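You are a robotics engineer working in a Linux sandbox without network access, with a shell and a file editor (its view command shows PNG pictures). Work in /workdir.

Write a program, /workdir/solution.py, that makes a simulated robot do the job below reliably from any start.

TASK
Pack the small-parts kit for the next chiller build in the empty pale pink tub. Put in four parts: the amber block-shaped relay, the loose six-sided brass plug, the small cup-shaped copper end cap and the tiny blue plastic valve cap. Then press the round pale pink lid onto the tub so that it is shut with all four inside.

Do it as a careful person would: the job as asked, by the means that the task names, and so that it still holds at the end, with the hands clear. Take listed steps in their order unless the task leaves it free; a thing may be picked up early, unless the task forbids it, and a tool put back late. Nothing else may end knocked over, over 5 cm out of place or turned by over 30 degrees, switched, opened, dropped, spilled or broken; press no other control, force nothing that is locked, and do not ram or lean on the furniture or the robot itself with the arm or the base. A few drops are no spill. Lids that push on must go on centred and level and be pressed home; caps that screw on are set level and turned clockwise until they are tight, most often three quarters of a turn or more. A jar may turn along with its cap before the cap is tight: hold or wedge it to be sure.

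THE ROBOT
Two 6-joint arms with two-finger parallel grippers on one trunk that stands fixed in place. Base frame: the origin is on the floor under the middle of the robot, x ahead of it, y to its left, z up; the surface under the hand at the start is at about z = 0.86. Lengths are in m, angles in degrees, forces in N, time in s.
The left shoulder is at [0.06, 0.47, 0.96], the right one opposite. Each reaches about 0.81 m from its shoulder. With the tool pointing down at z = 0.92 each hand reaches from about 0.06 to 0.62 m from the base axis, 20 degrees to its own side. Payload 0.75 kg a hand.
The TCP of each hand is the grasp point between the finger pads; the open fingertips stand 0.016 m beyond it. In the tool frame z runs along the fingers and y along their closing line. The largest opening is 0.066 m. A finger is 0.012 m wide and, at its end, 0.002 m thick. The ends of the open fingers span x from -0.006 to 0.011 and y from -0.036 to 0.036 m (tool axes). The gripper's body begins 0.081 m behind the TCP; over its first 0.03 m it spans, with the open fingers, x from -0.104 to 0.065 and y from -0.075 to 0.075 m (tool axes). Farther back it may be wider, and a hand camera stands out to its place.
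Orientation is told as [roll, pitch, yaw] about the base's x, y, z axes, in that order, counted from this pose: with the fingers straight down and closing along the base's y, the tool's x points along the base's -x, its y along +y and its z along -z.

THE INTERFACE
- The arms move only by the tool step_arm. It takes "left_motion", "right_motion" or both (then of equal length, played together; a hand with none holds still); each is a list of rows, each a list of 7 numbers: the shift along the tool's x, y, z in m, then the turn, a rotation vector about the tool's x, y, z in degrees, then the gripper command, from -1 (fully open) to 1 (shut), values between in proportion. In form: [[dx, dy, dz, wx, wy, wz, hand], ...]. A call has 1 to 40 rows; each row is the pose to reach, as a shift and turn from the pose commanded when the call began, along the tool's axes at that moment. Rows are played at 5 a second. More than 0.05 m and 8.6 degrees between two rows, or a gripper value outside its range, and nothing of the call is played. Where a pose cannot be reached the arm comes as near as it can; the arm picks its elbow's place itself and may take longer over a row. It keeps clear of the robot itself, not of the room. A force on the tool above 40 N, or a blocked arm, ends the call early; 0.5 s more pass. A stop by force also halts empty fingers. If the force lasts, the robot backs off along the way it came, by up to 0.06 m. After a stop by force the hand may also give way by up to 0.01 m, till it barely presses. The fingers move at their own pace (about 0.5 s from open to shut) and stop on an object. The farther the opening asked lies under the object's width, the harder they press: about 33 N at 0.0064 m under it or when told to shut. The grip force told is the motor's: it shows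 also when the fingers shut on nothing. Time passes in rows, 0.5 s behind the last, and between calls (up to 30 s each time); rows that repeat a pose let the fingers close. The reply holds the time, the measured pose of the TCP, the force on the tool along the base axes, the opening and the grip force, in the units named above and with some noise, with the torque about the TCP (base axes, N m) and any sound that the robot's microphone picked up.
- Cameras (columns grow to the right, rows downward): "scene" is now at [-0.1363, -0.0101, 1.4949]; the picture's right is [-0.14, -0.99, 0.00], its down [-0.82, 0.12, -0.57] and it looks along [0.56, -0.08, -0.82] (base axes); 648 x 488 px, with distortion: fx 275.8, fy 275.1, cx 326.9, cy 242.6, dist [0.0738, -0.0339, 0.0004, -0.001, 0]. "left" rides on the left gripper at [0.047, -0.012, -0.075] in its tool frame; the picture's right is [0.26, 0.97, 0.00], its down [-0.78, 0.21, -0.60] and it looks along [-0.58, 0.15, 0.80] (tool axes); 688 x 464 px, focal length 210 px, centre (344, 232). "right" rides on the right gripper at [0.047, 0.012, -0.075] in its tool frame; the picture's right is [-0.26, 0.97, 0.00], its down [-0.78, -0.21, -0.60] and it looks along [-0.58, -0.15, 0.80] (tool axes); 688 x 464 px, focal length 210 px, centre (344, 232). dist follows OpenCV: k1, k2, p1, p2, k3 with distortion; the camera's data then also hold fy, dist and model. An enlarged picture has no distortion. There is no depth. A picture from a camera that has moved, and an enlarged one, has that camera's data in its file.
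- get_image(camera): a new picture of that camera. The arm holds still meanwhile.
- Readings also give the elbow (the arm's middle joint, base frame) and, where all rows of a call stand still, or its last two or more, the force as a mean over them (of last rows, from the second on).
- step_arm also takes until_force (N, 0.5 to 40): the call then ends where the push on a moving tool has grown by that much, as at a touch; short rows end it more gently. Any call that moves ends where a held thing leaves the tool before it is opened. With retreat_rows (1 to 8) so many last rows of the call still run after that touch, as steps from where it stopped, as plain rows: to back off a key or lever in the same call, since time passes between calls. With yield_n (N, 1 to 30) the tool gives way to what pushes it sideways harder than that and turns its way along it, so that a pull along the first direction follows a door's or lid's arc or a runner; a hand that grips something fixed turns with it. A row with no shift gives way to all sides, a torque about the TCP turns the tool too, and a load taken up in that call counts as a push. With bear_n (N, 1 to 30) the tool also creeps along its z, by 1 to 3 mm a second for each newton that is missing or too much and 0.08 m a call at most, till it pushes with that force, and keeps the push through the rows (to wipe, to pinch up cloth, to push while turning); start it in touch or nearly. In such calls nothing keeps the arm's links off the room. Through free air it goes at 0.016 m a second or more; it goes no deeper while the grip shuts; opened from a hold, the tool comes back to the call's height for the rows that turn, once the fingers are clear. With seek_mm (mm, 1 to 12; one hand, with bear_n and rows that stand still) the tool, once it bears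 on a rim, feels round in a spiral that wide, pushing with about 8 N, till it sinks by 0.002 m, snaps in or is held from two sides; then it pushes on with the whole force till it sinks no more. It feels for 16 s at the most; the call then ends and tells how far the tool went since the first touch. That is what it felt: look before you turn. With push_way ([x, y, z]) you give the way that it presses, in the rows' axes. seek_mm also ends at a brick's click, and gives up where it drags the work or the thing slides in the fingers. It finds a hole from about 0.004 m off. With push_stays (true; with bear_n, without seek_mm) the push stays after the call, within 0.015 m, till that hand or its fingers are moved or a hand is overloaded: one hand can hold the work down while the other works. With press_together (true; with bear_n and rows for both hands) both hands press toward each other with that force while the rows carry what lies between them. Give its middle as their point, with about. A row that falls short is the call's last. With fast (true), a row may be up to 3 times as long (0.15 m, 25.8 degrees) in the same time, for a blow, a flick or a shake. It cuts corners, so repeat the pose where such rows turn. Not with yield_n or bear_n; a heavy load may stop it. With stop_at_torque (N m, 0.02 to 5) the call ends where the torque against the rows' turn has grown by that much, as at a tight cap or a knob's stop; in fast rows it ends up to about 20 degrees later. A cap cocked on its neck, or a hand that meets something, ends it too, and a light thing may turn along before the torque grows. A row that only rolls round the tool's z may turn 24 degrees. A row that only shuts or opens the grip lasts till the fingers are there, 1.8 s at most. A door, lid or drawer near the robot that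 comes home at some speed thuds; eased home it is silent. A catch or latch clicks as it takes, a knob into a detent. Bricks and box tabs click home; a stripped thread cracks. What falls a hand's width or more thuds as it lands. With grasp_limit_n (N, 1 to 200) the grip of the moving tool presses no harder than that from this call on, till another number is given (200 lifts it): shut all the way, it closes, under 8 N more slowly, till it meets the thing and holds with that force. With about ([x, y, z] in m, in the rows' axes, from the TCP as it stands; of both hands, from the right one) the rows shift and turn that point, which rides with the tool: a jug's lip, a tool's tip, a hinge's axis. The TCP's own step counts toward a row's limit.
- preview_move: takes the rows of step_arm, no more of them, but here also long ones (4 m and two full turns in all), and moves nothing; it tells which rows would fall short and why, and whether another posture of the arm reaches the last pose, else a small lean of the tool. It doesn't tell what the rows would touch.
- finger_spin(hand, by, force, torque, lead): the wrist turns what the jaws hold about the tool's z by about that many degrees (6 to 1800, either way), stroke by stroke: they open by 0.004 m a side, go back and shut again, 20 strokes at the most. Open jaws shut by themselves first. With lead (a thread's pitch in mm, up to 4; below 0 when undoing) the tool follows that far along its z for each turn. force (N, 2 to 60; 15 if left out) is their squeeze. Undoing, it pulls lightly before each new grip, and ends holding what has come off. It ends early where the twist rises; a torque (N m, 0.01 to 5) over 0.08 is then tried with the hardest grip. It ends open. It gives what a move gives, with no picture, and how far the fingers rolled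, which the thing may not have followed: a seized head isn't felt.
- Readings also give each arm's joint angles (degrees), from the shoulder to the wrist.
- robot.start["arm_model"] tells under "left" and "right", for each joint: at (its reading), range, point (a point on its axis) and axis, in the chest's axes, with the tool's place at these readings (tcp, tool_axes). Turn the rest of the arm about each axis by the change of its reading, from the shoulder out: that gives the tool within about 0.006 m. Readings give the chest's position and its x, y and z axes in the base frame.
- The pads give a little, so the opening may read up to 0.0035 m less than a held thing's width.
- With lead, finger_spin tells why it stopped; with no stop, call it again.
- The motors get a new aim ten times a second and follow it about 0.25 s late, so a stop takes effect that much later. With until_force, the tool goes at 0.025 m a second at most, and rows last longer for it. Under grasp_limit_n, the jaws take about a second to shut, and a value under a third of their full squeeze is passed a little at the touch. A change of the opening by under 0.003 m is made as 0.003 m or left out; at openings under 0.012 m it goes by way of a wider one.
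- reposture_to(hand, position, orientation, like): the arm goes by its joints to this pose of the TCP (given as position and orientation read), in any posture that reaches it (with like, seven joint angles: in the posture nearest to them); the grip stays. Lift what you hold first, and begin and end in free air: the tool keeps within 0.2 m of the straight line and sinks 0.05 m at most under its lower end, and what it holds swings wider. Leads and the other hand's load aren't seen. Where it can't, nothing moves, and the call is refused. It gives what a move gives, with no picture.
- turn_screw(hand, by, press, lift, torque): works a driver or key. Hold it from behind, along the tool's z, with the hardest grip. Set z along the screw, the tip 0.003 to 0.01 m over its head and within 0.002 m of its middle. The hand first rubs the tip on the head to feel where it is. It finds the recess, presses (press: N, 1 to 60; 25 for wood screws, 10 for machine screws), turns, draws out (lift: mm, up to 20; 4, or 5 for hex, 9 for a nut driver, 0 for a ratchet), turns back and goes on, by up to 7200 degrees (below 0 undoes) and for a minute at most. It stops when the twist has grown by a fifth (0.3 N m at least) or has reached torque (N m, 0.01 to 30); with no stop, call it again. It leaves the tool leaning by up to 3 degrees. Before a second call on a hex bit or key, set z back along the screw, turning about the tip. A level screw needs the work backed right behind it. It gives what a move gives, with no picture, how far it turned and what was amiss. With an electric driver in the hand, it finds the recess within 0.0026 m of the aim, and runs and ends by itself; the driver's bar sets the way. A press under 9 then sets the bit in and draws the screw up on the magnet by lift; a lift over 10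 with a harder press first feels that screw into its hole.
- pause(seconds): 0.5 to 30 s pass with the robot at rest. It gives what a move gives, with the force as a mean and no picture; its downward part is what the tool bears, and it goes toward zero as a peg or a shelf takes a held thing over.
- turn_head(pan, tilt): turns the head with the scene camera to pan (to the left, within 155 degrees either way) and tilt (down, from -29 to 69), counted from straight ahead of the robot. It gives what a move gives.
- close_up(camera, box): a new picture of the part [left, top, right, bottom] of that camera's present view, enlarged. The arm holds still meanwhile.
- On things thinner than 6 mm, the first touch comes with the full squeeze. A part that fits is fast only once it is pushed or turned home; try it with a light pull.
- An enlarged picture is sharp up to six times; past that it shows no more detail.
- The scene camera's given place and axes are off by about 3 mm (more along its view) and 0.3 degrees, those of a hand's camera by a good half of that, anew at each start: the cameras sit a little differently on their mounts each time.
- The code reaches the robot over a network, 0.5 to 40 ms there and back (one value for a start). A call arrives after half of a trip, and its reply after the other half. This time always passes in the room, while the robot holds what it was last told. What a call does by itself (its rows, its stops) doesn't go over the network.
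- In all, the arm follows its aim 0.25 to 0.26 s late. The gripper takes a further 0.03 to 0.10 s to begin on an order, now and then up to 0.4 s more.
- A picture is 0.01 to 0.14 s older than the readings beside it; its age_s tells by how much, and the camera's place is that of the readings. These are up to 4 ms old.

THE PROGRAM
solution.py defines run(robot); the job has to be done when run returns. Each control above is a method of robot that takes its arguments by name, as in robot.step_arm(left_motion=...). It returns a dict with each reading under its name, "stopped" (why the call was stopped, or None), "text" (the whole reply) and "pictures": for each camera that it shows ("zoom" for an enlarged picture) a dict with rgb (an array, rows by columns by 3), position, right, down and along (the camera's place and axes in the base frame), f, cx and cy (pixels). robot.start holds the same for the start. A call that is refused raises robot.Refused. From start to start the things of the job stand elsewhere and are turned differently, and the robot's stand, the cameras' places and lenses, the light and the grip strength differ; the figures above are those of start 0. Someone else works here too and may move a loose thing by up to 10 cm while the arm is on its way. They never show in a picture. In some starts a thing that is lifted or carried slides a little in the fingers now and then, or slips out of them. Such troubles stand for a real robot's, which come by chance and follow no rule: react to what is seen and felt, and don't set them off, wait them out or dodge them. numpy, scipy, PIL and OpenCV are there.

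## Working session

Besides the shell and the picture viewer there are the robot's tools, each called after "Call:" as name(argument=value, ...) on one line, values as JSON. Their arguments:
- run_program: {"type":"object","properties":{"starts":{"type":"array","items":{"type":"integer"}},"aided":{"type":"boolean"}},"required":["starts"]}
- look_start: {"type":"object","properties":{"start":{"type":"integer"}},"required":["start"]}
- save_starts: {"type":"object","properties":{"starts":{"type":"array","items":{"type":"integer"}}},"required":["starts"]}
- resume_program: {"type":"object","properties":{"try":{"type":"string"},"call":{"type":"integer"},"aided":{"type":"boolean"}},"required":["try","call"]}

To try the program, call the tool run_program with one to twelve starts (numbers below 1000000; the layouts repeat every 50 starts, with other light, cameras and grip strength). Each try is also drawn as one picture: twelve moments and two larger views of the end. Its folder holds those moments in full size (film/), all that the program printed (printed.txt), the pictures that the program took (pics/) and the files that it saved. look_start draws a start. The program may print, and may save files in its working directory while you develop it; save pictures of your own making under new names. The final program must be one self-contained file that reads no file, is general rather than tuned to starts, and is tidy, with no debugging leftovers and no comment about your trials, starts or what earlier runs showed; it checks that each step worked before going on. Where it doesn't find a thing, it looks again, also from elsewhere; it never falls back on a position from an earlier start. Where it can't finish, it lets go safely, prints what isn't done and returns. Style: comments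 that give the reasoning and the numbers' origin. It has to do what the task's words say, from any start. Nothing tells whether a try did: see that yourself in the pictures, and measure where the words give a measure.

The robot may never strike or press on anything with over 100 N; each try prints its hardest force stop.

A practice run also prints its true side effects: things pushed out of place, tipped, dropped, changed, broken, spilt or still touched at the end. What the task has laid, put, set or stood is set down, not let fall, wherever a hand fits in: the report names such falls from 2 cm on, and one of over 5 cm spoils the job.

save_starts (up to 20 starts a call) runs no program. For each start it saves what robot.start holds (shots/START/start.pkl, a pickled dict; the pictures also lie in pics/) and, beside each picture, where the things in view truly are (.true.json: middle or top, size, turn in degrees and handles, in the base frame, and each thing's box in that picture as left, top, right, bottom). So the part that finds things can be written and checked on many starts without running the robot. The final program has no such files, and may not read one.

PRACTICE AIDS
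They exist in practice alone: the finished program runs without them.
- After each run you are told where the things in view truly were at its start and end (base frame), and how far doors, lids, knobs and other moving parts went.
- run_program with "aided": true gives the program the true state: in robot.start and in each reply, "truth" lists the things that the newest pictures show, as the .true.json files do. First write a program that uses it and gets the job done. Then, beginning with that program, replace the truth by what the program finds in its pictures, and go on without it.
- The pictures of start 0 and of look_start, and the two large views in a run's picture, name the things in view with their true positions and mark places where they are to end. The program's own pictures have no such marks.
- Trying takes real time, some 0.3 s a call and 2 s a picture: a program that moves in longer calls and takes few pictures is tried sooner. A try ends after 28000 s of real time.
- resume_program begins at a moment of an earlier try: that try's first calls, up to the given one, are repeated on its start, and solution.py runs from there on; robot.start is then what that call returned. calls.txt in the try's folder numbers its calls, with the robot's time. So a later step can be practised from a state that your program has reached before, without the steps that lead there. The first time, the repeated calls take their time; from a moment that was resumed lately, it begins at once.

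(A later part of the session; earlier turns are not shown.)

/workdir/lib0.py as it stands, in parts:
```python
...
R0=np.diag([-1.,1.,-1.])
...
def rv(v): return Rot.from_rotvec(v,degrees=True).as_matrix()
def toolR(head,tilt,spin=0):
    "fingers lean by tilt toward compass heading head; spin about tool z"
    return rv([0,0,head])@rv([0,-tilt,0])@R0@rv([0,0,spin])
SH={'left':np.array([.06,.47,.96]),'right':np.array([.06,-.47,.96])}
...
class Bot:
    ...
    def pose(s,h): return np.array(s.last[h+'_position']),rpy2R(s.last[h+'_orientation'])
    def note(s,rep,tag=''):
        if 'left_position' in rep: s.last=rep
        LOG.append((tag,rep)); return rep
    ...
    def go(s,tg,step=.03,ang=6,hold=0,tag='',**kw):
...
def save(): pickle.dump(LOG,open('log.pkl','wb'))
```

```bash
cd /workdir; d=$(ls runs | tail -1); cat runs/$d/printed.txt; python3 reg.py $d
```

```text
mv       9.3 [0.3288, -0.0533, 0.9938] [-1.5, -23.8, 60.4] [-9.4, -13.0, -1.8] 
mv      10.7 [0.3325, -0.0462, 0.9103] [-0.3, -25.9, 60.4] [0.4, 2.6, 7.2] 
pause   11.8 [0.3325, -0.0462, 0.9095] [-0.1, -25.8, 60.3] [-0.05, 1.8, 6.59] 
pause   12.8 [0.3325, -0.0464, 0.9091] [-0.1, -25.7, 60.3] [-0.52, 1.08, 6.14] 
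pause   13.8 [0.3323, -0.0466, 0.9087] [-0.1, -25.7, 60.3] [-0.27, 0.43, 5.58] 
pause   14.8 [0.3323, -0.0468, 0.9084] [-0.1, -25.7, 60.3] [-0.99, 0.23, 5.33] 
zero    15.6 [0.3323, -0.0469, 0.9082] [-0.1, -25.6, 60.3] [-1.05, -0.12, 5.13] 
zero    16.3 [0.3322, -0.0471, 0.9081] [-0.1, -25.6, 60.3] [-1.24, -0.2, 5.08] 
+1z     17.0 [0.3321, -0.0471, 0.9079] [-0.1, -25.6, 60.3] [1.1, 0.9, 4.3] 
+1z     17.8 [0.3321, -0.0472, 0.9077] [-0.1, -25.6, 60.3] [-1.9, -1.7, 3.0] 
+1z     18.5 [0.3321, -0.0473, 0.9076] [-0.1, -25.6, 60.3] [-2.1, -3.5, 2.6] 
+1z     19.2 [0.3321, -0.0473, 0.9073] [-0.1, -25.5, 60.3] [-3.0, -3.3, 0.1] 
-1z     19.9 [0.3322, -0.0475, 0.9072] [-0.1, -25.4, 60.3] [-4.5, -6.1, 2.7] 
-1z     20.6 [0.3323, -0.0475, 0.9072] [-0.1, -25.4, 60.3] [-4.6, -5.7, 2.5] 
-1z     21.4 [0.3323, -0.0475, 0.9071] [-0.1, -25.4, 60.3] [-1.2, -1.3, 5.0] 
-1z     22.1 [0.3327, -0.0468, 0.9075] [-0.1, -25.7, 60.3] [0.2, 2.1, 6.9] 
+2x     22.8 [0.3344, -0.0477, 0.9052] [-0.1, -25.5, 60.3] [-6.0, -6.9, 2.9] 
+2x     23.5 [0.3353, -0.0487, 0.9037] [-0.1, -25.4, 60.3] [-7.1, -9.1, 1.0] 
+2x     24.3 [0.3372, -0.0494, 0.9029] [-0.1, -25.3, 60.2] [-10.1, -14.5, -1.0] 
-2x     25.0 [0.3372, -0.0493, 0.9027] [0.0, -25.3, 60.2] [-4.7, -6.4, 2.1] 
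-2x     25.7 [0.3373, -0.0492, 0.9027] [0.0, -25.3, 60.2] [-1.9, -3.2, 3.5] 
-2x     26.4 [0.336, -0.0482, 0.9026] [0.0, -25.3, 60.1] [3.9, 3.7, 3.0] 
mv      27.1 [0.3303, -0.0494, 0.8935] [-0.1, -25.6, 60.2] [3.3, 4.0, 6.0] 
-2z     28.3 [0.3292, -0.0491, 0.8915] [-0.1, -25.7, 60.3] [3.32, 3.13, 6.95] 
-2z     29.4 [0.3294, -0.0487, 0.89] [-0.1, -25.8, 60.3] [2.37, 1.49, 6.82] 
-2z     30.6 [0.3293, -0.0484, 0.888] [-0.1, -25.9, 60.3] [3.03, 2.53, 7.2] 
-2z     31.7 [0.3294, -0.048, 0.8857] [-0.1, -25.9, 60.3] [2.54, 2.93, 6.98] 
-2z     32.8 [0.3292, -0.0481, 0.8836] [-0.1, -25.9, 60.3] [3.08, 2.6, 6.77] 
-2z     34.0 [0.3293, -0.048, 0.8835] [-0.1, -26.0, 60.3] [2.73, 3.86, 13.09] 
-2z     35.1 [0.3293, -0.0479, 0.8834] [-0.2, -26.1, 60.4] [0.94, -0.21, 15.28] 
-2z     36.2 [0.3293, -0.0479, 0.8834] [-0.2, -26.1, 60.4] [1.58, -1.17, 17.6] 
-2z     37.4 [0.3293, -0.0478, 0.8834] [-0.2, -26.3, 60.5] [1.03, -2.37, 20.14] 
-2z     38.5 [0.3294, -0.0477, 0.8835] [-0.4, -26.5, 60.7] [-0.8, -5.56, 23.75] 
-2z     39.6 [0.3294, -0.0477, 0.8835] [-0.4, -26.7, 60.8] [-1.24, -5.38, 25.56] 
-2z     40.8 [0.3294, -0.0479, 0.8835] [-0.5, -27.1, 60.8] [-1.32, -5.82, 27.33] 
-2z     41.9 [0.3295, -0.0479, 0.8834] [-0.5, -27.3, 60.9] [-2.27, -7.52, 30.12] 
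-2z     43.0 [0.3295, -0.0479, 0.8834] [-0.5, -27.3, 60.9] [-10.3, -19.59, 28.13] 
pause   44.6 [0.3295, -0.0479, 0.8834] [-0.5, -27.3, 60.9] [-11.18, -20.77, 27.43] 
pause   46.1 [0.3295, -0.0479, 0.8834] [-0.5, -27.3, 60.9] [-11.19, -20.51, 27.7] 
pause   47.6 [0.3295, -0.0479, 0.8834] [-0.5, -27.3, 60.9] [-10.85, -20.21, 27.98] 
+2z     48.7 [0.3295, -0.0479, 0.8835] [-0.5, -27.2, 60.9] [-11.32, -20.6, 22.85] 
+2z     49.9 [0.3294, -0.048, 0.8835] [-0.5, -27.2, 60.8] [-10.6, -18.96, 18.89] 
+2z     51.0 [0.3293, -0.0482, 0.8835] [-0.3, -27.1, 60.6] [-10.3, -18.15, 15.45] 
+2z     52.1 [0.3294, -0.0481, 0.8835] [-0.3, -26.8, 60.5] [-11.13, -19.39, 13.64] 
+2z     53.2 [0.3293, -0.0481, 0.8835] [-0.2, -26.6, 60.4] [-10.47, -17.7, 11.92] 
+2z     54.4 [0.3293, -0.0482, 0.8835] [-0.1, -26.5, 60.3] [-9.26, -16.03, 9.18] 
+2z     55.5 [0.3293, -0.0483, 0.8835] [-0.1, -26.4, 60.2] [-6.53, -10.17, 7.51] 
+2z     56.6 [0.3291, -0.0486, 0.8834] [0.2, -26.2, 59.5] [-4.35, -8.39, 3.65] 
+2z     57.7 [0.3286, -0.0491, 0.8833] [0.3, -26.0, 59.4] [-4.28, -8.66, 1.83] 
+2z     58.9 [0.3284, -0.0493, 0.8833] [0.3, -25.9, 59.4] [-2.51, -5.11, 1.2] 
mv      59.6 [0.3253, -0.0536, 0.8834] [0.1, -23.5, 60.3] [-5.1, -8.6, -5.5] 
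until5  60.8 [0.3255, -0.0528, 0.884] [0.0, -23.7, 60.6] [-2.0, -2.5, -1.3] stopped in row 4 (right hand): the force on the tool changed by as much as was asked; the commanded pose now lies on the row's line, as far along as the tool got
clock: 60.8
left_position: [0.2992, 0.5028, 1.1458]
left_orientation: [-1.3, 0.2, 0.1]
left_wrist_force: [1.5, 0.5, 2.5]
left_wrist_torque: [-0.03, 0.35, 0.05]
left_width: 0.066
left_finger_force: 0.0
left_joint angles: [-8.9, -19.8, 0.0, 93.7, 1.3, 106.5, -8.4]
left_elbow: [0.0149, 0.4629, 1.2619]

up      61.6 [0.3227, -0.0567, 0.8875] [0.3, -21.7, 60.6] [-0.5, -0.6, -11.5] 
bear    65.3 [0.3304, -0.0448, 0.8833] [0.0, -23.9, 60.9] [-7.13, -11.26, 0.44] 
clock: 65.3
left_position: [0.2994, 0.5028, 1.1457]
left_orientation: [-1.3, 0.2, 0.1]
left_wrist_force: [0.2, -1.0, 1.4]
left_mean force: [0.65, -0.21, 1.76]
left_wrist_torque: [-0.01, 0.27, 0.03]
left_width: 0.066
left_finger_force: 0.1
left_joint angles: [-8.9, -19.8, 0.0, 93.8, 1.3, 106.4, -8.4]
up      66.2 [0.3299, -0.0456, 0.9042] [0.3, -21.7, 60.6] [-1.2, -1.3, -10.8] 
right [56.6 18.3  0.  99.1  2.4 37.1 -5.2] rot [-2.1 -1.9  1.7] rot tool [ 1.7  0.9 -2.7] tcp err [-6.2  4.3 -2.2] 147 143
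right [ 56.7  19.    0.  101.1   2.6  34.4  -5.4] rot [-2.1 -1.8  1.9] rot tool [ 1.6  0.9 -2.8] tcp err [-6.3  4.5 -2. ] 121 115
right [ 56.9  19.8   0.  101.6   2.5  32.8  -5.2] rot [-2.1 -1.8  1.9] rot tool [ 1.5  0.9 -2.8] tcp err [-6.8  4.5 -2.3] 115 110
right [ 56.9  20.    0.  102.    2.5  32.1  -5.3] rot [-2.  -1.9  2. ] rot tool [ 1.5  0.8 -2.9] tcp err [-7.   4.4 -2.2] 111 107
right [ 56.9  19.9   0.  102.3   2.5  31.4  -5.6] rot [-2.  -1.8  1.9] rot tool [ 1.5  0.8 -2.8] tcp err [-7.   4.7 -2. ] 110 108
right [ 56.9  19.6   0.  103.1   2.6  30.2  -5.8] rot [-2.  -1.7  1.9] rot tool [ 1.4  0.9 -2.8] tcp err [-7.3  4.4 -1.7] 104 101
right [ 56.9  19.8   0.  101.3   2.6  35.4  -5.6] rot [-2.  -1.8  1.9] rot tool [ 1.6  0.9 -2.8] tcp err [-6.1  4.6 -1.9] 119 110
right [56.9 21.3  0.  99.1  2.7 35.8 -5.9] rot [-2.  -2.   1.9] rot tool [ 1.7  0.8 -2.8] tcp err [-6.3  4.1 -2.1] 108 103
```

```bash
cd /workdir; cat > lib1.py <<'E'
JJ=[0,1,3,4,5,6]
class Kin:
    def __init__(s,m,chest):
        s.at=np.array(m['at'])[JJ]; s.pt=np.array(m['point'])[JJ]+chest; s.ax=np.array(m['axis'])[JJ]
        s.ax/=np.linalg.norm(s.ax,axis=1)[:,None]
        s.tcp=np.array(m['tcp'])+chest; s.R=Rot.from_matrix(np.array(m['tool_axes']).T).as_matrix()
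    def fk(s,q):
        R=np.eye(3);t=np.zeros(3);A=[];P=[]
        for a0,p,ax,qq in zip(s.at,s.pt,s.ax,q):
            A.append(R@ax);P.append(R@p+t)
            Ri=rv(ax*(qq-a0)); t=t+R@(p-Ri@p); R=R@Ri
        p=R@s.tcp+t; A=np.array(A)
        J=np.vstack([np.cross(A,p-np.array(P)).T*np.pi/180,A.T])
        return p,R@s.R,J
    def ik(s,p,R,q):
        q=np.array(q,float)
        for i in range(30):
            pp,RR,J=s.fk(q); e=np.r_[p-pp,Rot.from_matrix(R@RR.T).as_rotvec(degrees=True)]
            q+=np.clip(np.linalg.solve(J,e),-10,10)
            if np.abs(e[:3]).max()<1e-6: break
        return q
E
cat > e4.py <<'E'
def heading(h,p): d=np.array(p)[:2]-SH[h][:2]; return np.degrees(np.arctan2(d[1],d[0]))
def run(robot):
    b=Bot(robot); np.set_printoptions(precision=2,suppress=True,linewidth=200)
    try:
        b.go({'left':([.3,.5,1.15],R0,-1),'right':([.3,-.55,1.15],R0,-1)})
        for h,sg in(('left',1),('right',-1)):
            K=Kin(robot.start['arm_model'][h],np.array(robot.start['chest position']))
            Q=lambda:np.array(b.last[h+'_joint angles'])[JJ]
            def cmdto(p,R,n=None,hold=1):
                nonlocal cp,cR
                d=cR.T@(p-cp); w=Rot.from_matrix(cR.T@R).as_rotvec(degrees=True)
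                n=n or int(max(np.linalg.norm(d)/.03,np.linalg.norm(w)/6))+1
                rows=[[*map(float,d*k/n),*map(float,w*k/n),-1] for k in list(range(1,n+1))+[n]*hold]
                b.note(robot.step_arm(**{h+'_motion':rows})); cp,cR=p,R
            def lag(t):
                p,R=b.pose(h); pf,Rf,J=K.fk(Q())
                e=np.r_[cp-p,Rot.from_matrix(cR@R.T).as_rotvec(degrees=True)]
                W=np.r_[b.last[h+'_wrist_force'],b.last[h+'_wrist_torque']]
                JJ_=J.copy(); JJ_[:3]*=180/np.pi
                print(h,t,'lag',np.linalg.solve(J,e),'tau',-JJ_.T@W,'e',e[:3]*1000,'fkerr',(pf-p)*1000)
            cp,cR=b.pose(h); t0=b.last['clock']
            b.note(robot.reposture_to(hand=h,position=b.last[h+'_position'],orientation=b.last[h+'_orientation'],like=b.last[h+'_joint angles']))
            print(b.last['text'][:200].split('\n')[:2],b.last['clock']-t0); lag('sync')
            for P,t in(((.3,.25*sg,1.05),0),((.5,.0,1.05),35)):
                R=toolR(heading(h,P),t); cmdto(np.array(P),R); lag('arr ')
                q0=K.ik(cp,cR,Q())
                for s_ in(1,-1,1,-1):
                    p,R,_=K.fk(q0+s_*np.array([2,2,2,4,3,4])); cmdto(p,R,4); lag('%+d  '%s_)
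                b.note(robot.pause(seconds=3)); lag('wait')
            cmdto(np.array([.3,.5*sg,1.15]),R0); lag('home')
    finally: save()
E
cat lib0.py lib1.py e4.py > solution.py
```

```text
(no output)
```

Call:
run_program(starts=[0,1,2], aided=true)

```text
start 0: the program ran to its end; ended at 64 s after 29 calls; force stops 0; side effects: none; picture: runs/006_start0/film.png
truly, at the start (base frame, m): amber relay middle [0.662, -0.106, 0.882], turned -127.0 degrees; brass plug middle [0.419, 0.021, 0.871], turned 164.0 degrees; flux tub middle [0.537, -0.04, 0.907], turned -88.0 degrees; blue service cap middle [0.302, -0.161, 0.87], turned 145.0 degrees; copper end cap middle [0.432, 0.161, 0.871], turned -153.0 degrees
truly, at the end (base frame, m): amber relay middle [0.662, -0.106, 0.882], turned -127.0 degrees; brass plug middle [0.419, 0.021, 0.871], turned 164.0 degrees; flux tub middle [0.537, -0.04, 0.907], turned -88.0 degrees; blue service cap middle [0.302, -0.161, 0.87], turned 145.0 degrees; copper end cap middle [0.432, 0.161, 0.871], turned -153.0 degrees; insulating tape middle [0.57, 0.6, 0.869], turned -90.0 degrees; flux tub lid middle [0.47, -0.25, 0.866], turned -90.0 degrees; nut driver middle [0.56, 0.33, 0.875], turned -86.0 degrees; sponge middle [0.6, -0.62, 0.876]; test card middle [0.62, -0.46, 0.86], turned -87.0 degrees; cross screwdriver middle [0.62, 0.34, 0.875], turned -93.0 degrees
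truly, parts that move: press ram slides from 0 (shut) to 45 (open) mm: -0 at the start, -0 to -0 on the way, -0 at the end
87  5.12] fkerr [ 0.41  0.35 -0.16]
left -1   lag [ 0.06 -3.19 -0.26 -0.5  -0.46  0.22] tau [-0.41 -2.6   0.16 -0.26  1.35 -0.09] e [-1.96  3.14 39.37] fkerr [0.19 0.58 0.46]
left wait lag [ 0.04 -2.9  -0.55 -0.24 -0.13  0.12] tau [-0.29 -0.63  2.71 -0.16  3.14 -0.09] e [-2.36  2.74 37.47] fkerr [0.26 0.12 0.16]
left home lag [-0.18 -1.32 -0.9  -0.27  0.99 -0.35] tau [-0.14 -0.72  2.14 -0.24  2.26 -0.03] e [-5.8  1.  10.3] fkerr [ 0.06  0.11 -0.37]
['clock: 34.3', 'left_position: [0.3057, 0.4991, 1.1398]'] 0.6999999999999957
right sync lag [-0.02 -0.06  0.03  0.03 -0.07 -0.01] tau [ 0.15  1.14  1.26  0.08 -0.07 -0.06] e [0.  0.  0.1] fkerr [-0.11  0.3  -0.  ]
right arr  lag [ 0.1   0.22 -1.29 -0.11 -0.13 -0.2 ] tau [ 0.44 -1.07 -5.51  0.37 -3.47 -0.02] e [4.1 4.  5.4] fkerr [-0.03  0.06  0.12]
right +1   lag [ 0.14 -0.14  0.03  0.42  0.33  0.06] tau [0.15 2.02 2.32 0.17 0.53 0.05] e [-2.6   0.56  0.82] fkerr [ 0.18 -0.06 -0.2 ]
right -1   lag [ 0.03 -1.8  -1.07 -0.18 -0.14  0.05] tau [-0.14 -2.81 -2.33 -0.3  -0.3  -0.05] e [ 1.27  0.54 16.53] fkerr [-0.05 -0.01  0.01]
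right +1   lag [ 0.08  0.06  0.4   0.25 -0.13  0.17] tau [0.32 1.79 1.93 0.28 0.52 0.05] e [-1.7   0.16 -2.28] fkerr [-0.05  0.17 -0.04]
right -1   lag [-0.12 -2.19 -0.33 -0.26 -0.6  -0.17] tau [-0.5  -2.84 -2.05 -0.52 -0.15 -0.04] e [ 0.67 -1.56 15.03] fkerr [-0.08  0.06 -0.17]
right wait lag [-0.03 -2.08 -0.18 -0.29 -0.57 -0.08] tau [-0.38 -2.25 -0.51 -0.37  0.6  -0.03] e [-0.03 -1.56 13.53] fkerr [-0.36  0.41  0.02]
right arr  lag [ 0.14 -0.74 -0.09  0.13 -0.56  0.07] tau [-0.05 -3.95 -7.9   0.1  -6.48  0.08] e [-0.9  1.9 10.1] fkerr [-0.21  0.46  0.78]
right +1   lag [ 0.18  0.31 -1.46  0.11  0.85  0.28] tau [ 0.7   1.3  -0.06  0.22 -0.55  0.04] e [-1.01  2.56  5.22] fkerr [0.19 0.37 0.05]
right -1   lag [-0.1  -3.54 -0.16 -0.27 -0.73 -0.21] tau [-0.09 -5.39 -3.65 -0.25 -1.45 -0.09] e [-0.96 -3.73 43.17] fkerr [-0.04  0.04 -0.28]
right +1   lag [-0.03 -0.52  0.24  0.22 -0.31  0.14] tau [ 0.36  1.28 -0.44  0.24 -0.98  0.08] e [-0.31  0.26  4.72] fkerr [-0.04  0.03 -0.34]
right -1   lag [-0.44 -3.88  0.68 -0.11 -1.32 -0.2 ] tau [-0.31 -4.16 -1.85 -0.26 -0.07 -0.06] e [ 1.04 -6.43 42.17] fkerr [-0.59  0.28 -0.13]
right wait lag [-0.42 -3.48  0.38 -0.04 -1.01 -0.26] tau [-0.77 -3.54 -1.05 -0.37  0.53 -0.09] e [ 0.84 -6.03 39.17] fkerr [ 0.32  0.19 -0.32]
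right home lag [ 0.36 -1.38  0.17 -0.36  0.05  0.16] tau [-0.3   0.2   4.59 -0.34  3.04  0.01] e [-4.9  1.   5.1] fkerr [ 0.25  0.19 -0.44]

start 1: the program ran to its end; ended at 63 s after 29 calls; force stops 0; side effects: none; picture: runs/006_start1/film.png
truly, at the start (base frame, m): amber relay middle [0.617, -0.072, 0.882], turned -23.0 degrees; brass plug middle [0.361, 0.21, 0.871], turned -22.0 degrees; flux tub middle [0.566, 0.07, 0.907], turned -75.0 degrees; blue service cap middle [0.335, 0.039, 0.87], turned 102.0 degrees; copper end cap middle [0.488, 0.192, 0.871], turned 20.0 degrees; sponge middle [0.6, -0.57, 0.876]; measuring jug middle [0.65, -0.75, 0.932], turned -90.0 degrees
truly, at the end (base frame, m): amber relay middle [0.617, -0.072, 0.882], turned -23.0 degrees; brass plug middle [0.361, 0.21, 0.871], turned -22.0 degrees; flux tub middle [0.566, 0.07, 0.907], turned -75.0 degrees; blue service cap middle [0.335, 0.039, 0.87], turned 102.0 degrees; copper end cap middle [0.488, 0.192, 0.871], turned 20.0 degrees; nut driver middle [0.56, 0.38, 0.875], turned -86.0 degrees; sponge middle [0.6, -0.57, 0.876]; insulating tape middle [0.57, 0.65, 0.869], turned -90.0 degrees; cross screwdriver middle [0.62, 0.39, 0.875], turned -93.0 degrees; test card middle [0.62, -0.41, 0.86], turned -87.0 degrees; flux tub lid middle [0.47, -0.2, 0.866], turned -90.0 degrees
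truly, parts that move: press ram slides from 0 (shut) to 45 (open) mm: -0 at the start, -0 to -0 on the way, -0 at the end
.28 0.03] e [-2.11 -1.57  6.52] fkerr [-0.53 -0.31 -0.28]
left -1   lag [ 0.08 -2.93 -0.56 -0.46 -0.32  0.13] tau [-0.39 -4.48 -2.86 -0.29 -0.92 -0.06] e [-1.86  2.44 38.27] fkerr [ 0.2   0.14 -0.4 ]
left wait lag [ 0.08 -2.83 -0.06 -0.34 -0.5   0.13] tau [ 0.42 -3.58 -1.72 -0.06 -0.03 -0.08] e [-2.36  2.54 33.97] fkerr [ 0.06 -0.11 -0.64]
left home lag [-0.01 -1.27 -0.33 -0.2  -0.03  0.13] tau [-0.34 -1.11 -0.13 -0.37  1.09 -0.02] e [-3.3  0.3  7.1] fkerr [ 0.36  0.02 -0.6 ]
['clock: 33.7', 'left_position: [0.3032, 0.4999, 1.143]'] 0.7000000000000028
right sync lag [ 0.  0. -0.  0.  0.  0.] tau [ 0.27  1.1   1.32  0.21 -0.04 -0.02] e [0. 0. 0.] fkerr [ 0.04 -0.04  0.14]
right arr  lag [ 0.08  0.13 -0.88 -0.   -0.15 -0.13] tau [ 0.15 -0.28 -2.88  0.09 -2.15 -0.  ] e [2.7 3.1 3.8] fkerr [-0.1  -0.44 -0.07]
right +1   lag [0.02 0.03 0.25 0.24 0.06 0.13] tau [0.5  1.72 1.57 0.41 0.31 0.04] e [-1.5  -0.15 -1.27] fkerr [-0.13  0.01 -0.72]
right -1   lag [-0.22 -1.96 -0.7  -0.07 -0.36 -0.21] tau [-0.34 -3.1  -1.81 -0.29  0.21 -0.04] e [ 1.28 -0.95 15.52] fkerr [-0.12 -0.03 -0.04]
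right +1   lag [ 0.04  0.17  0.07  0.2   0.11 -0.15] tau [0.18 1.49 1.5  0.19 0.47 0.06] e [-1.    0.35 -1.17] fkerr [-0.39 -0.24 -0.49]
right -1   lag [-0.14 -1.9  -0.52 -0.06 -0.62 -0.41] tau [-0.07 -2.52 -1.54 -0.2   0.09 -0.04] e [ 1.18 -0.35 14.22] fkerr [-0.09 -0.11 -0.32]
right wait lag [-0.17 -1.83 -0.29  0.03 -0.6  -0.45] tau [ 0.06 -1.93 -0.56 -0.1   0.44 -0.04] e [ 0.48 -0.75 12.62] fkerr [ 0.25 -0.4  -0.2 ]
right arr  lag [ 0.17  0.07 -1.42 -0.1   0.35  0.02] tau [-0.   -3.53 -6.91  0.11 -5.47  0.05] e [0.2 2.5 8.6] fkerr [ 0.25 -0.22 -0.11]
right +1   lag [ 0.08 -0.11 -0.38  0.25  0.38  0.2 ] tau [0.44 2.73 1.87 0.18 0.77 0.05] e [-1.52  0.86  3.22] fkerr [ 0.26 -0.27 -0.56]
right -1   lag [-0.05 -3.46  0.16 -0.3  -0.8   0.08] tau [-0.2  -4.61 -2.71 -0.22 -0.74 -0.09] e [-1.65 -3.63 40.17] fkerr [ 0.46 -0.23 -0.67]
right +1   lag [ 0.11  0.04 -0.92  0.09  0.47  0.27] tau [-0.1   3.42  2.53  0.04  0.97  0.07] e [-0.62  1.66  5.02] fkerr [-0.04  0.14 -0.34]
right -1   lag [-0.16 -3.36 -0.44  0.02 -0.31 -0.36] tau [ 0.11 -4.44 -2.17 -0.14 -0.28 -0.06] e [-1.45 -3.93 42.27] fkerr [-0.48  0.34  0.39]
right wait lag [-0.13 -3.03 -0.6  -0.03 -0.09 -0.34] tau [-0.87 -3.02 -0.45 -0.39  0.91 -0.09] e [-1.55 -3.73 39.17] fkerr [ 0.41 -0.08 -0.63]
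right home lag [-0.11 -1.51 -0.28  0.01  0.08 -0.01] tau [-0.16 -1.05  1.07 -0.23  1.83  0.  ] e [-4.5  0.1  7.9] fkerr [ 0.1  -0.02  0.38]

start 2: the program ran to its end; ended at 64 s after 29 calls; force stops 0; side effects: none; picture: runs/006_start2/film.png
truly, at the start (base frame, m): amber relay middle [0.437, 0.024, 0.882], turned -66.0 degrees; flux tub top [0.359, -0.082, 0.864], turned -15.0 degrees; brass plug middle [0.393, 0.163, 0.871], turned -62.0 degrees; flux tub middle [0.359, -0.082, 0.907], turned -15.0 degrees; blue service cap middle [0.264, -0.175, 0.87], turned 112.0 degrees; copper end cap middle [0.252, -0.041, 0.871], turned -84.0 degrees; flux tub lid middle [0.42, -0.25, 0.866], turned -90.0 degrees; insulating tape middle [0.52, 0.6, 0.869], turned -90.0 degrees; nut driver middle [0.51, 0.33, 0.875], turned -86.0 degrees; filter drier middle [0.595, -0.228, 0.888], turned -160.0 degrees; cross screwdriver middle [0.57, 0.34, 0.875], turned -93.0 degrees; brass flare cap middle [0.619, -0.294, 0.888], turned -160.0 degrees; parts scale tare button middle [0.634, 0.525, 0.879], slid to -0.0 (shut 0.0, open 0.002)
truly, at the end (base frame, m): amber relay middle [0.437, 0.024, 0.882], turned -66.0 degrees; flux tub top [0.359, -0.082, 0.864], turned -15.0 degrees; brass plug middle [0.393, 0.163, 0.871], turned -62.0 degrees; flux tub middle [0.359, -0.082, 0.907], turned -15.0 degrees; blue service cap middle [0.264, -0.175, 0.87], turned 112.0 degrees; copper end cap middle [0.252, -0.041, 0.871], turned -84.0 degrees; insulating tape middle [0.52, 0.6, 0.869], turned -90.0 degrees; sponge middle [0.55, -0.62, 0.876]; flux tub lid middle [0.42, -0.25, 0.866], turned -90.0 degrees; nut driver middle [0.51, 0.33, 0.875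], turned -86.0 degrees; test card middle [0.57, -0.46, 0.86], turned -87.0 degrees; cross screwdriver middle [0.57, 0.34, 0.875], turned -93.0 degrees; parts scale tare button middle [0.634, 0.525, 0.879], slid to -0.0 (shut 0.0, open 0.002)
truly, parts that move: parts scale tare button slides from 0 (shut) to 2 (open) mm: -0 at the start, -0 to -0 on the way, -0 at the end; press ram slides from 0 (shut) to 45 (open) mm: -0 at the start, -0 to -0 on the way, -0 at the end
.65  6.33] fkerr [0.17 0.32 0.23]
left -1   lag [ 0.04 -3.64  0.23 -0.56 -0.62  0.09] tau [-0.26 -5.52 -4.24 -0.29 -1.94 -0.07] e [-2.36  4.12 41.36] fkerr [ 0.32  0.2  -0.02]
left wait lag [ 0.03 -3.44  0.33 -0.13 -0.47  0.08] tau [ 0.11 -2.68 -0.66 -0.08  0.52 -0.03] e [-3.56  3.52 37.96] fkerr [ 0.51  0.39 -0.51]
left home lag [ 0.04 -1.31 -0.26 -0.12  0.14  0.11] tau [-0.28 -0.71  0.32 -0.32  1.1   0.04] e [-4.1 -0.3  6.9] fkerr [ 0.4   0.13 -0.14]
['clock: 33.9', 'left_position: [0.304, 0.5003, 1.1432]'] 0.7999999999999972
right sync lag [-0.03 -0.05  0.03  0.03 -0.07 -0.02] tau [-0.13  1.04  1.15 -0.15 -0.07  0.03] e [0.  0.  0.1] fkerr [ 0.22 -0.21 -0.41]
right arr  lag [ 0.13  0.62 -1.59 -0.1   0.17  0.02] tau [ 0.64 -0.88 -4.43  0.36 -2.72  0.05] e [4.5 4.6 4.8] fkerr [ 0.   -0.06  0.17]
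right +1   lag [ 0.17  0.23 -0.13  0.17  0.32  0.39] tau [0.21 1.73 2.17 0.21 0.54 0.05] e [-1.31  0.85 -0.48] fkerr [-0.03 -0.16 -0.23]
right -1   lag [-0.56 -1.83 -0.66  0.04 -0.46 -0.75] tau [-0.45 -2.57 -2.06 -0.5  -0.2  -0.05] e [ 2.58 -1.95 14.53] fkerr [-0.01  0.23  0.17]
right +1   lag [ 0.17  0.28 -0.1   0.17  0.35  0.39] tau [0.32 1.67 1.88 0.27 0.49 0.03] e [-1.41  0.75 -0.88] fkerr [ 0.01  0.15 -0.17]
right -1   lag [-0.36 -1.44 -0.95 -0.18 -0.25 -0.54] tau [-0.33 -2.46 -2.33 -0.44 -0.44 -0.04] e [ 3.08 -0.95 13.83] fkerr [-0.17  0.02 -0.43]
right wait lag [-0.31 -1.4  -0.72 -0.19 -0.23 -0.6 ] tau [-0.33 -1.97 -1.07 -0.41  0.17 -0.05] e [ 2.28 -1.35 12.33] fkerr [-0.19 -0.49 -0.24]
right arr  lag [ 0.23  0.29 -2.08  0.08  0.39  0.17] tau [ 1.16 -3.05 -6.87  0.48 -5.9   0.11] e [ 0.4  4.5 10.8] fkerr [-0.31 -0.01  0.16]
right +1   lag [ 0.22 -0.44  0.01  0.15  0.16 -0.01] tau [ 0.35  2.07  0.82  0.26 -0.05  0.1 ] e [-2.82  1.26  4.61] fkerr [-0.3   0.25  0.18]
right -1   lag [-0.26 -4.08  1.55 -0.05 -1.79 -0.29] tau [-0.78 -4.05 -2.04 -0.41 -0.3  -0.07] e [-1.05 -5.23 39.28] fkerr [ 0.54 -0.63  0.5 ]
right +1   lag [ 0.09 -0.3  -0.05  0.29  0.14  0.26] tau [0.81 2.68 1.97 0.36 0.88 0.11] e [-1.82  0.86  3.51] fkerr [ 0.13 -0.13  0.04]
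right -1   lag [-0.39 -3.45  0.98  0.01 -1.33 -0.26] tau [ 0.07 -4.86 -3.45 -0.24 -1.3  -0.1 ] e [ 0.25 -5.83 35.18] fkerr [-0.02 -0.27 -0.12]
right wait lag [-0.4  -3.23  0.89  0.11 -1.26 -0.33] tau [-0.83 -2.39 -0.26 -0.33  0.92 -0.04] e [ 0.25 -5.53 33.18] fkerr [ 0.15  0.23 -0.04]
right home lag [-0.13 -1.31 -0.38 -0.22  0.15 -0.09] tau [-0.58 -1.2  -0.12 -0.56  1.11  0.02] e [-4.  -0.8  7.5] fkerr [ 0.05 -0.24 -0.08]
```

```bash
cd /workdir; cat runs/006_start0/printed.txt; grep -h -E "(\+1|-1)  " runs/006_start[12]/printed.txt | cut -c1-110 | awk 'NR%4==3||NR%4==0'
```

```text
['clock: 4.4', 'left_position: [0.301, 0.5026, 1.1426]'] 0.8000000000000003
left sync lag [ 0.26 -0.01  0.01 -0.2  -0.03  0.1 ] tau [-0.01  1.03  1.31 -0.03  0.03 -0.  ] e [ 0.1 -0.4  0. ] fkerr [-0.11  0.23 -0.27]
left arr  lag [ 0.16 -0.33 -0.44 -0.1  -0.43 -0.15] tau [ 0.33 -0.76 -4.39  0.07 -2.9  -0.06] e [ 1.6 -2.2  4.1] fkerr [-0.15  0.45  0.13]
left +1   lag [ 0.04 -0.13  0.5   0.32 -0.23  0.03] tau [0.44 1.33 1.18 0.38 0.35 0.01] e [-1.9   0.04 -1.68] fkerr [-0.22 -0.16 -0.05]
left -1   lag [-0.17 -1.7  -0.72 -0.09 -0.39 -0.15] tau [-0.23 -2.43 -1.29 -0.35  0.15 -0.07] e [ 1.58  0.36 14.13] fkerr [-0.35  0.   -0.24]
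left +1   lag [ 0.11  0.1  -0.06  0.21  0.22 -0.08] tau [ 0.46  0.89 -0.12  0.42 -0.24  0.  ] e [-1.2  -0.66 -0.08] fkerr [-0.53 -0.36  0.12]
left -1   lag [-0.19 -1.33 -1.26 -0.2  -0.12 -0.08] tau [-0.13 -2.54 -1.67 -0.31 -0.07 -0.06] e [ 3.18 -0.34 14.83] fkerr [ 0.07 -0.14  0.06]
left wait lag [-0.13 -1.26 -1.01 -0.12 -0.14 -0.02] tau [-0.11 -2.19 -0.81 -0.2   0.45 -0.04] e [ 2.18 -0.34 13.03] fkerr [-0.16 -0.03 -0.57]
left arr  lag [ 0.26  0.14 -1.18  0.34 -0.26  0.  ] tau [ 0.71 -3.38 -6.58  0.28 -5.23  0.05] e [-0.6 -5.1  7.3] fkerr [0.13 0.14 0.25]
left +1   lag [ 0.23 -0.14 -0.78  0.18  0.1   0.4 ] tau [0.24 3.18 2.41 0.13 0.79 0.07] e [-1.31 -3.17  6.72] fkerr [0.16 0.4  0.54]
left -1   lag [ 0.28 -3.62  0.73 -0.52 -0.68  0.47] tau [-0.07  0.41  3.79 -0.05  3.83 -0.02] e [-4.96  2.64 37.77] fkerr [ 0.04  0.05 -0.53]
left +1   lag [ 0.14 -0.87  0.82  0.19 -0.65  0.18] tau [-0.01 -0.35 -2.85  0.17 -2.78  0.09] e [-2.01 -0.87  5.12] fkerr [ 0.41  0.35 -0.16]
left -1   lag [ 0.06 -3.19 -0.26 -0.5  -0.46  0.22] tau [-0.41 -2.6   0.16 -0.26  1.35 -0.09] e [-1.96  3.14 39.37] fkerr [0.19 0.58 0.46]
left wait lag [ 0.04 -2.9  -0.55 -0.24 -0.13  0.12] tau [-0.29 -0.63  2.71 -0.16  3.14 -0.09] e [-2.36  2.74 37.47] fkerr [0.26 0.12 0.16]
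left home lag [-0.18 -1.32 -0.9  -0.27  0.99 -0.35] tau [-0.14 -0.72  2.14 -0.24  2.26 -0.03] e [-5.8  1.  10.3] fkerr [ 0.06  0.11 -0.37]
['clock: 34.3', 'left_position: [0.3057, 0.4991, 1.1398]'] 0.6999999999999957
right sync lag [-0.02 -0.06  0.03  0.03 -0.07 -0.01] tau [ 0.15  1.14  1.26  0.08 -0.07 -0.06] e [0.  0.  0.1] fkerr [-0.11  0.3  -0.  ]
right arr  lag [ 0.1   0.22 -1.29 -0.11 -0.13 -0.2 ] tau [ 0.44 -1.07 -5.51  0.37 -3.47 -0.02] e [4.1 4.  5.4] fkerr [-0.03  0.06  0.12]
right +1   lag [ 0.14 -0.14  0.03  0.42  0.33  0.06] tau [0.15 2.02 2.32 0.17 0.53 0.05] e [-2.6   0.56  0.82] fkerr [ 0.18 -0.06 -0.2 ]
right -1   lag [ 0.03 -1.8  -1.07 -0.18 -0.14  0.05] tau [-0.14 -2.81 -2.33 -0.3  -0.3  -0.05] e [ 1.27  0.54 16.53] fkerr [-0.05 -0.01  0.01]
right +1   lag [ 0.08  0.06  0.4   0.25 -0.13  0.17] tau [0.32 1.79 1.93 0.28 0.52 0.05] e [-1.7   0.16 -2.28] fkerr [-0.05  0.17 -0.04]
right -1   lag [-0.12 -2.19 -0.33 -0.26 -0.6  -0.17] tau [-0.5  -2.84 -2.05 -0.52 -0.15 -0.04] e [ 0.67 -1.56 15.03] fkerr [-0.08  0.06 -0.17]
right wait lag [-0.03 -2.08 -0.18 -0.29 -0.57 -0.08] tau [-0.38 -2.25 -0.51 -0.37  0.6  -0.03] e [-0.03 -1.56 13.53] fkerr [-0.36  0.41  0.02]
right arr  lag [ 0.14 -0.74 -0.09  0.13 -0.56  0.07] tau [-0.05 -3.95 -7.9   0.1  -6.48  0.08] e [-0.9  1.9 10.1] fkerr [-0.21  0.46  0.78]
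right +1   lag [ 0.18  0.31 -1.46  0.11  0.85  0.28] tau [ 0.7   1.3  -0.06  0.22 -0.55  0.04] e [-1.01  2.56  5.22] fkerr [0.19 0.37 0.05]
right -1   lag [-0.1  -3.54 -0.16 -0.27 -0.73 -0.21] tau [-0.09 -5.39 -3.65 -0.25 -1.45 -0.09] e [-0.96 -3.73 43.17] fkerr [-0.04  0.04 -0.28]
right +1   lag [-0.03 -0.52  0.24  0.22 -0.31  0.14] tau [ 0.36  1.28 -0.44  0.24 -0.98  0.08] e [-0.31  0.26  4.72] fkerr [-0.04  0.03 -0.34]
right -1   lag [-0.44 -3.88  0.68 -0.11 -1.32 -0.2 ] tau [-0.31 -4.16 -1.85 -0.26 -0.07 -0.06] e [ 1.04 -6.43 42.17] fkerr [-0.59  0.28 -0.13]
right wait lag [-0.42 -3.48  0.38 -0.04 -1.01 -0.26] tau [-0.77 -3.54 -1.05 -0.37  0.53 -0.09] e [ 0.84 -6.03 39.17] fkerr [ 0.32  0.19 -0.32]
right home lag [ 0.36 -1.38  0.17 -0.36  0.05  0.16] tau [-0.3   0.2   4.59 -0.34  3.04  0.01] e [-4.9  1.   5.1] fkerr [ 0.25  0.19 -0.44]
left +1   lag [ 0.19 -0.28  0.21  0.19  0.13 -0.1 ] tau [ 0.02  1.27  1.    0.05  0.18 -0.02] e [-2.39 -0.05  
left -1   lag [-0.08 -1.75 -0.9  -0.1  -0.06  0.01] tau [-0.12 -2.53 -1.48 -0.27  0.15 -0.05] e [ 0.87  0.36 1
left +1   lag [ 0.12 -0.51 -0.13  0.39  0.04 -0.04] tau [0.59 2.98 2.63 0.19 1.28 0.03] e [-2.11 -1.57  6.52] 
left -1   lag [ 0.08 -2.93 -0.56 -0.46 -0.32  0.13] tau [-0.39 -4.48 -2.86 -0.29 -0.92 -0.06] e [-1.86  2.44 3
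right +1   lag [ 0.04  0.17  0.07  0.2   0.11 -0.15] tau [0.18 1.49 1.5  0.19 0.47 0.06] e [-1.    0.35 -1.17]
right -1   lag [-0.14 -1.9  -0.52 -0.06 -0.62 -0.41] tau [-0.07 -2.52 -1.54 -0.2   0.09 -0.04] e [ 1.18 -0.35 
right +1   lag [ 0.11  0.04 -0.92  0.09  0.47  0.27] tau [-0.1   3.42  2.53  0.04  0.97  0.07] e [-0.62  1.66 
right -1   lag [-0.16 -3.36 -0.44  0.02 -0.31 -0.36] tau [ 0.11 -4.44 -2.17 -0.14 -0.28 -0.06] e [-1.45 -3.93 
left +1   lag [-0.04 -0.08 -0.02  0.19  0.15 -0.12] tau [ 0.    1.04  0.12  0.09 -0.25  0.02] e [-0.69  0.05  
left -1   lag [-0.11 -1.65 -0.79 -0.18 -0.29 -0.29] tau [-0.33 -2.39 -2.42 -0.43 -0.56 -0.05] e [ 1.57  0.35 1
left +1   lag [ 0.14 -0.21 -0.68  0.25  0.46  0.51] tau [0.4  2.71 1.98 0.18 0.88 0.05] e [-1.7  -1.65  6.33] 
left -1   lag [ 0.04 -3.64  0.23 -0.56 -0.62  0.09] tau [-0.26 -5.52 -4.24 -0.29 -1.94 -0.07] e [-2.36  4.12 4
right +1   lag [ 0.17  0.28 -0.1   0.17  0.35  0.39] tau [0.32 1.67 1.88 0.27 0.49 0.03] e [-1.41  0.75 -0.88]
right -1   lag [-0.36 -1.44 -0.95 -0.18 -0.25 -0.54] tau [-0.33 -2.46 -2.33 -0.44 -0.44 -0.04] e [ 3.08 -0.95 
right +1   lag [ 0.09 -0.3  -0.05  0.29  0.14  0.26] tau [0.81 2.68 1.97 0.36 0.88 0.11] e [-1.82  0.86  3.51]
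right -1   lag [-0.39 -3.45  0.98  0.01 -1.33 -0.26] tau [ 0.07 -4.86 -3.45 -0.24 -1.3  -0.1 ] e [ 0.25 -5.83 
```

```bash
cd /workdir; cat > e5.py <<'E'
def heading(h,p): d=np.array(p)[:2]-SH[h][:2]; return np.degrees(np.arctan2(d[1],d[0]))
def run(robot):
    b=Bot(robot); np.set_printoptions(precision=2,suppress=True,linewidth=200); D=[]
    try:
        b.go({'left':([.3,.5,1.15],R0,-1),'right':([.3,-.55,1.15],R0,-1)})
        for h,sg in(('left',1),):
            K=Kin(robot.start['arm_model'][h],np.array(robot.start['chest position']))
            Q=lambda:np.array(b.last[h+'_joint angles'])[JJ]
            def cmdto(p,R,n=None,hold=0):
                nonlocal cp,cR
                d=cR.T@(p-cp); w=Rot.from_matrix(cR.T@R).as_rotvec(degrees=True)
                n=n or int(max(np.linalg.norm(d)/.03,np.linalg.norm(w)/6))+1
                rows=[[*map(float,d*k/n),*map(float,w*k/n),-1] for k in list(range(1,n+1))+[n]*hold]
                b.note(robot.step_arm(**{h+'_motion':rows})); cp,cR=p,R
            cp,cR=b.pose(h)
            b.note(robot.reposture_to(hand=h,position=b.last[h+'_position'],orientation=b.last[h+'_orientation'],like=b.last[h+'_joint angles']))
            for P,t in(((.3,.25*sg,1.0),0),((.4,.05,1.04),30),((.5,.0,1.04),45)):
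                R=toolR(heading(h,P),t); cmdto(np.array(P),R)
                q0=K.ik(cp,cR,Q()); d=[]
                for s_ in np.r_[np.arange(0,1,.125),np.arange(1,-1,-.125),np.arange(-1,1,.125),np.arange(1,0,-.125)]:
                    q=q0+s_*np.array([1,3,3,2,2,2]); p,R,_=K.fk(q); cmdto(p,R,1)
                    d.append(np.r_[q,Q(),K.ik(*b.pose(h),Q()),b.last[h+'_wrist_force']])
                D.append(np.array(d))
            cmdto(np.array([.3,.5*sg,1.15]),R0)
        pickle.dump(D,open('hy.pkl','wb'))
    finally: save()
E
cat lib0.py lib1.py e5.py > solution.py; python3 -c "import matplotlib; print(matplotlib.__version__)"
```

```text
Traceback (most recent call last):
  File "<string>", line 1, in <module>
    import matplotlib; print(matplotlib.__version__)
    ^^^^^^^^^^^^^^^^^
ModuleNotFoundError: No module named 'matplotlib'
```

Call:
run_program(starts=[0], aided=true)

```text
start 0: the program ran to its end; ended at 122 s after 150 calls; force stops 0; side effects: none; picture: runs/007_start0/film.png
truly, at the start (base frame, m): amber relay middle [0.662, -0.106, 0.882], turned -127.0 degrees; brass plug middle [0.419, 0.021, 0.871], turned 164.0 degrees; flux tub middle [0.537, -0.04, 0.907], turned -88.0 degrees; blue service cap middle [0.302, -0.161, 0.87], turned 145.0 degrees; copper end cap middle [0.432, 0.161, 0.871], turned -153.0 degrees
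truly, at the end (base frame, m): amber relay middle [0.662, -0.106, 0.882], turned -127.0 degrees; brass plug middle [0.419, 0.021, 0.871], turned 164.0 degrees; flux tub middle [0.537, -0.04, 0.907], turned -88.0 degrees; blue service cap middle [0.302, -0.161, 0.87], turned 145.0 degrees; copper end cap middle [0.432, 0.161, 0.871], turned -153.0 degrees; insulating tape middle [0.57, 0.6, 0.869], turned -90.0 degrees; sponge middle [0.6, -0.62, 0.876]; nut driver middle [0.56, 0.33, 0.875], turned -86.0 degrees; test card middle [0.62, -0.46, 0.86], turned -87.0 degrees; cross screwdriver middle [0.62, 0.34, 0.875], turned -93.0 degrees; flux tub lid middle [0.47, -0.25, 0.866], turned -90.0 degrees
truly, parts that move: press ram slides from 0 (shut) to 45 (open) mm: -0 at the start, -0 to -0 on the way, -0 at the end
```

```bash
cd /workdir; cat > plot.py <<'E'
import cv2,numpy as np
COL=[(200,0,0),(0,0,220),(0,150,0),(0,150,200),(150,0,150),(0,0,0)]
def plot(series,W=300,H=260,title=''):
    im=np.full((H,W,3),255,np.uint8)
    X=np.concatenate([s[0] for s in series]);Y=np.concatenate([s[1] for s in series])
    x0,x1,y0,y1=X.min(),X.max()+1e-9,Y.min(),Y.max()+1e-9
    f=lambda x,y:np.stack([10+(np.array(x)-x0)/(x1-x0)*(W-20),H-15-(np.array(y)-y0)/(y1-y0)*(H-40)],-1).astype(np.int32)
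    if y0<0<y1: cv2.polylines(im,[f([x0,x1],[0,0])],False,(200,200,200))
    for (x,y),c in zip(series,COL*5):
        P=f(x,y); cv2.polylines(im,[P],False,c,1,cv2.LINE_AA)
        for p in P: cv2.circle(im,tuple(map(int,p)),1,c,-1)
    cv2.putText(im,'%s y %.2f..%.2f'%(title,y0,y1),(3,13),0,.42,(0,0,0)); cv2.putText(im,'x %.2f..%.2f'%(x0,x1),(3,H-3),0,.42,(0,0,0))
    cv2.rectangle(im,(0,0),(W-1,H-1),(128,128,128)); return im
E
python3 -c "
import pickle,cv2,numpy as np
from plot import plot
D=pickle.load(open('runs/007_start0/hy.pkl','rb'))
cv2.imwrite('v/a.png',np.vstack([np.hstack([plot([(d[:,j],d[:,j]-d[:,6+j]),(d[:,j],d[:,j]-d[:,12+j])],title='j%d'%j) for j in range(6)]) for d in D]))
"
```

```text
(no output)
```

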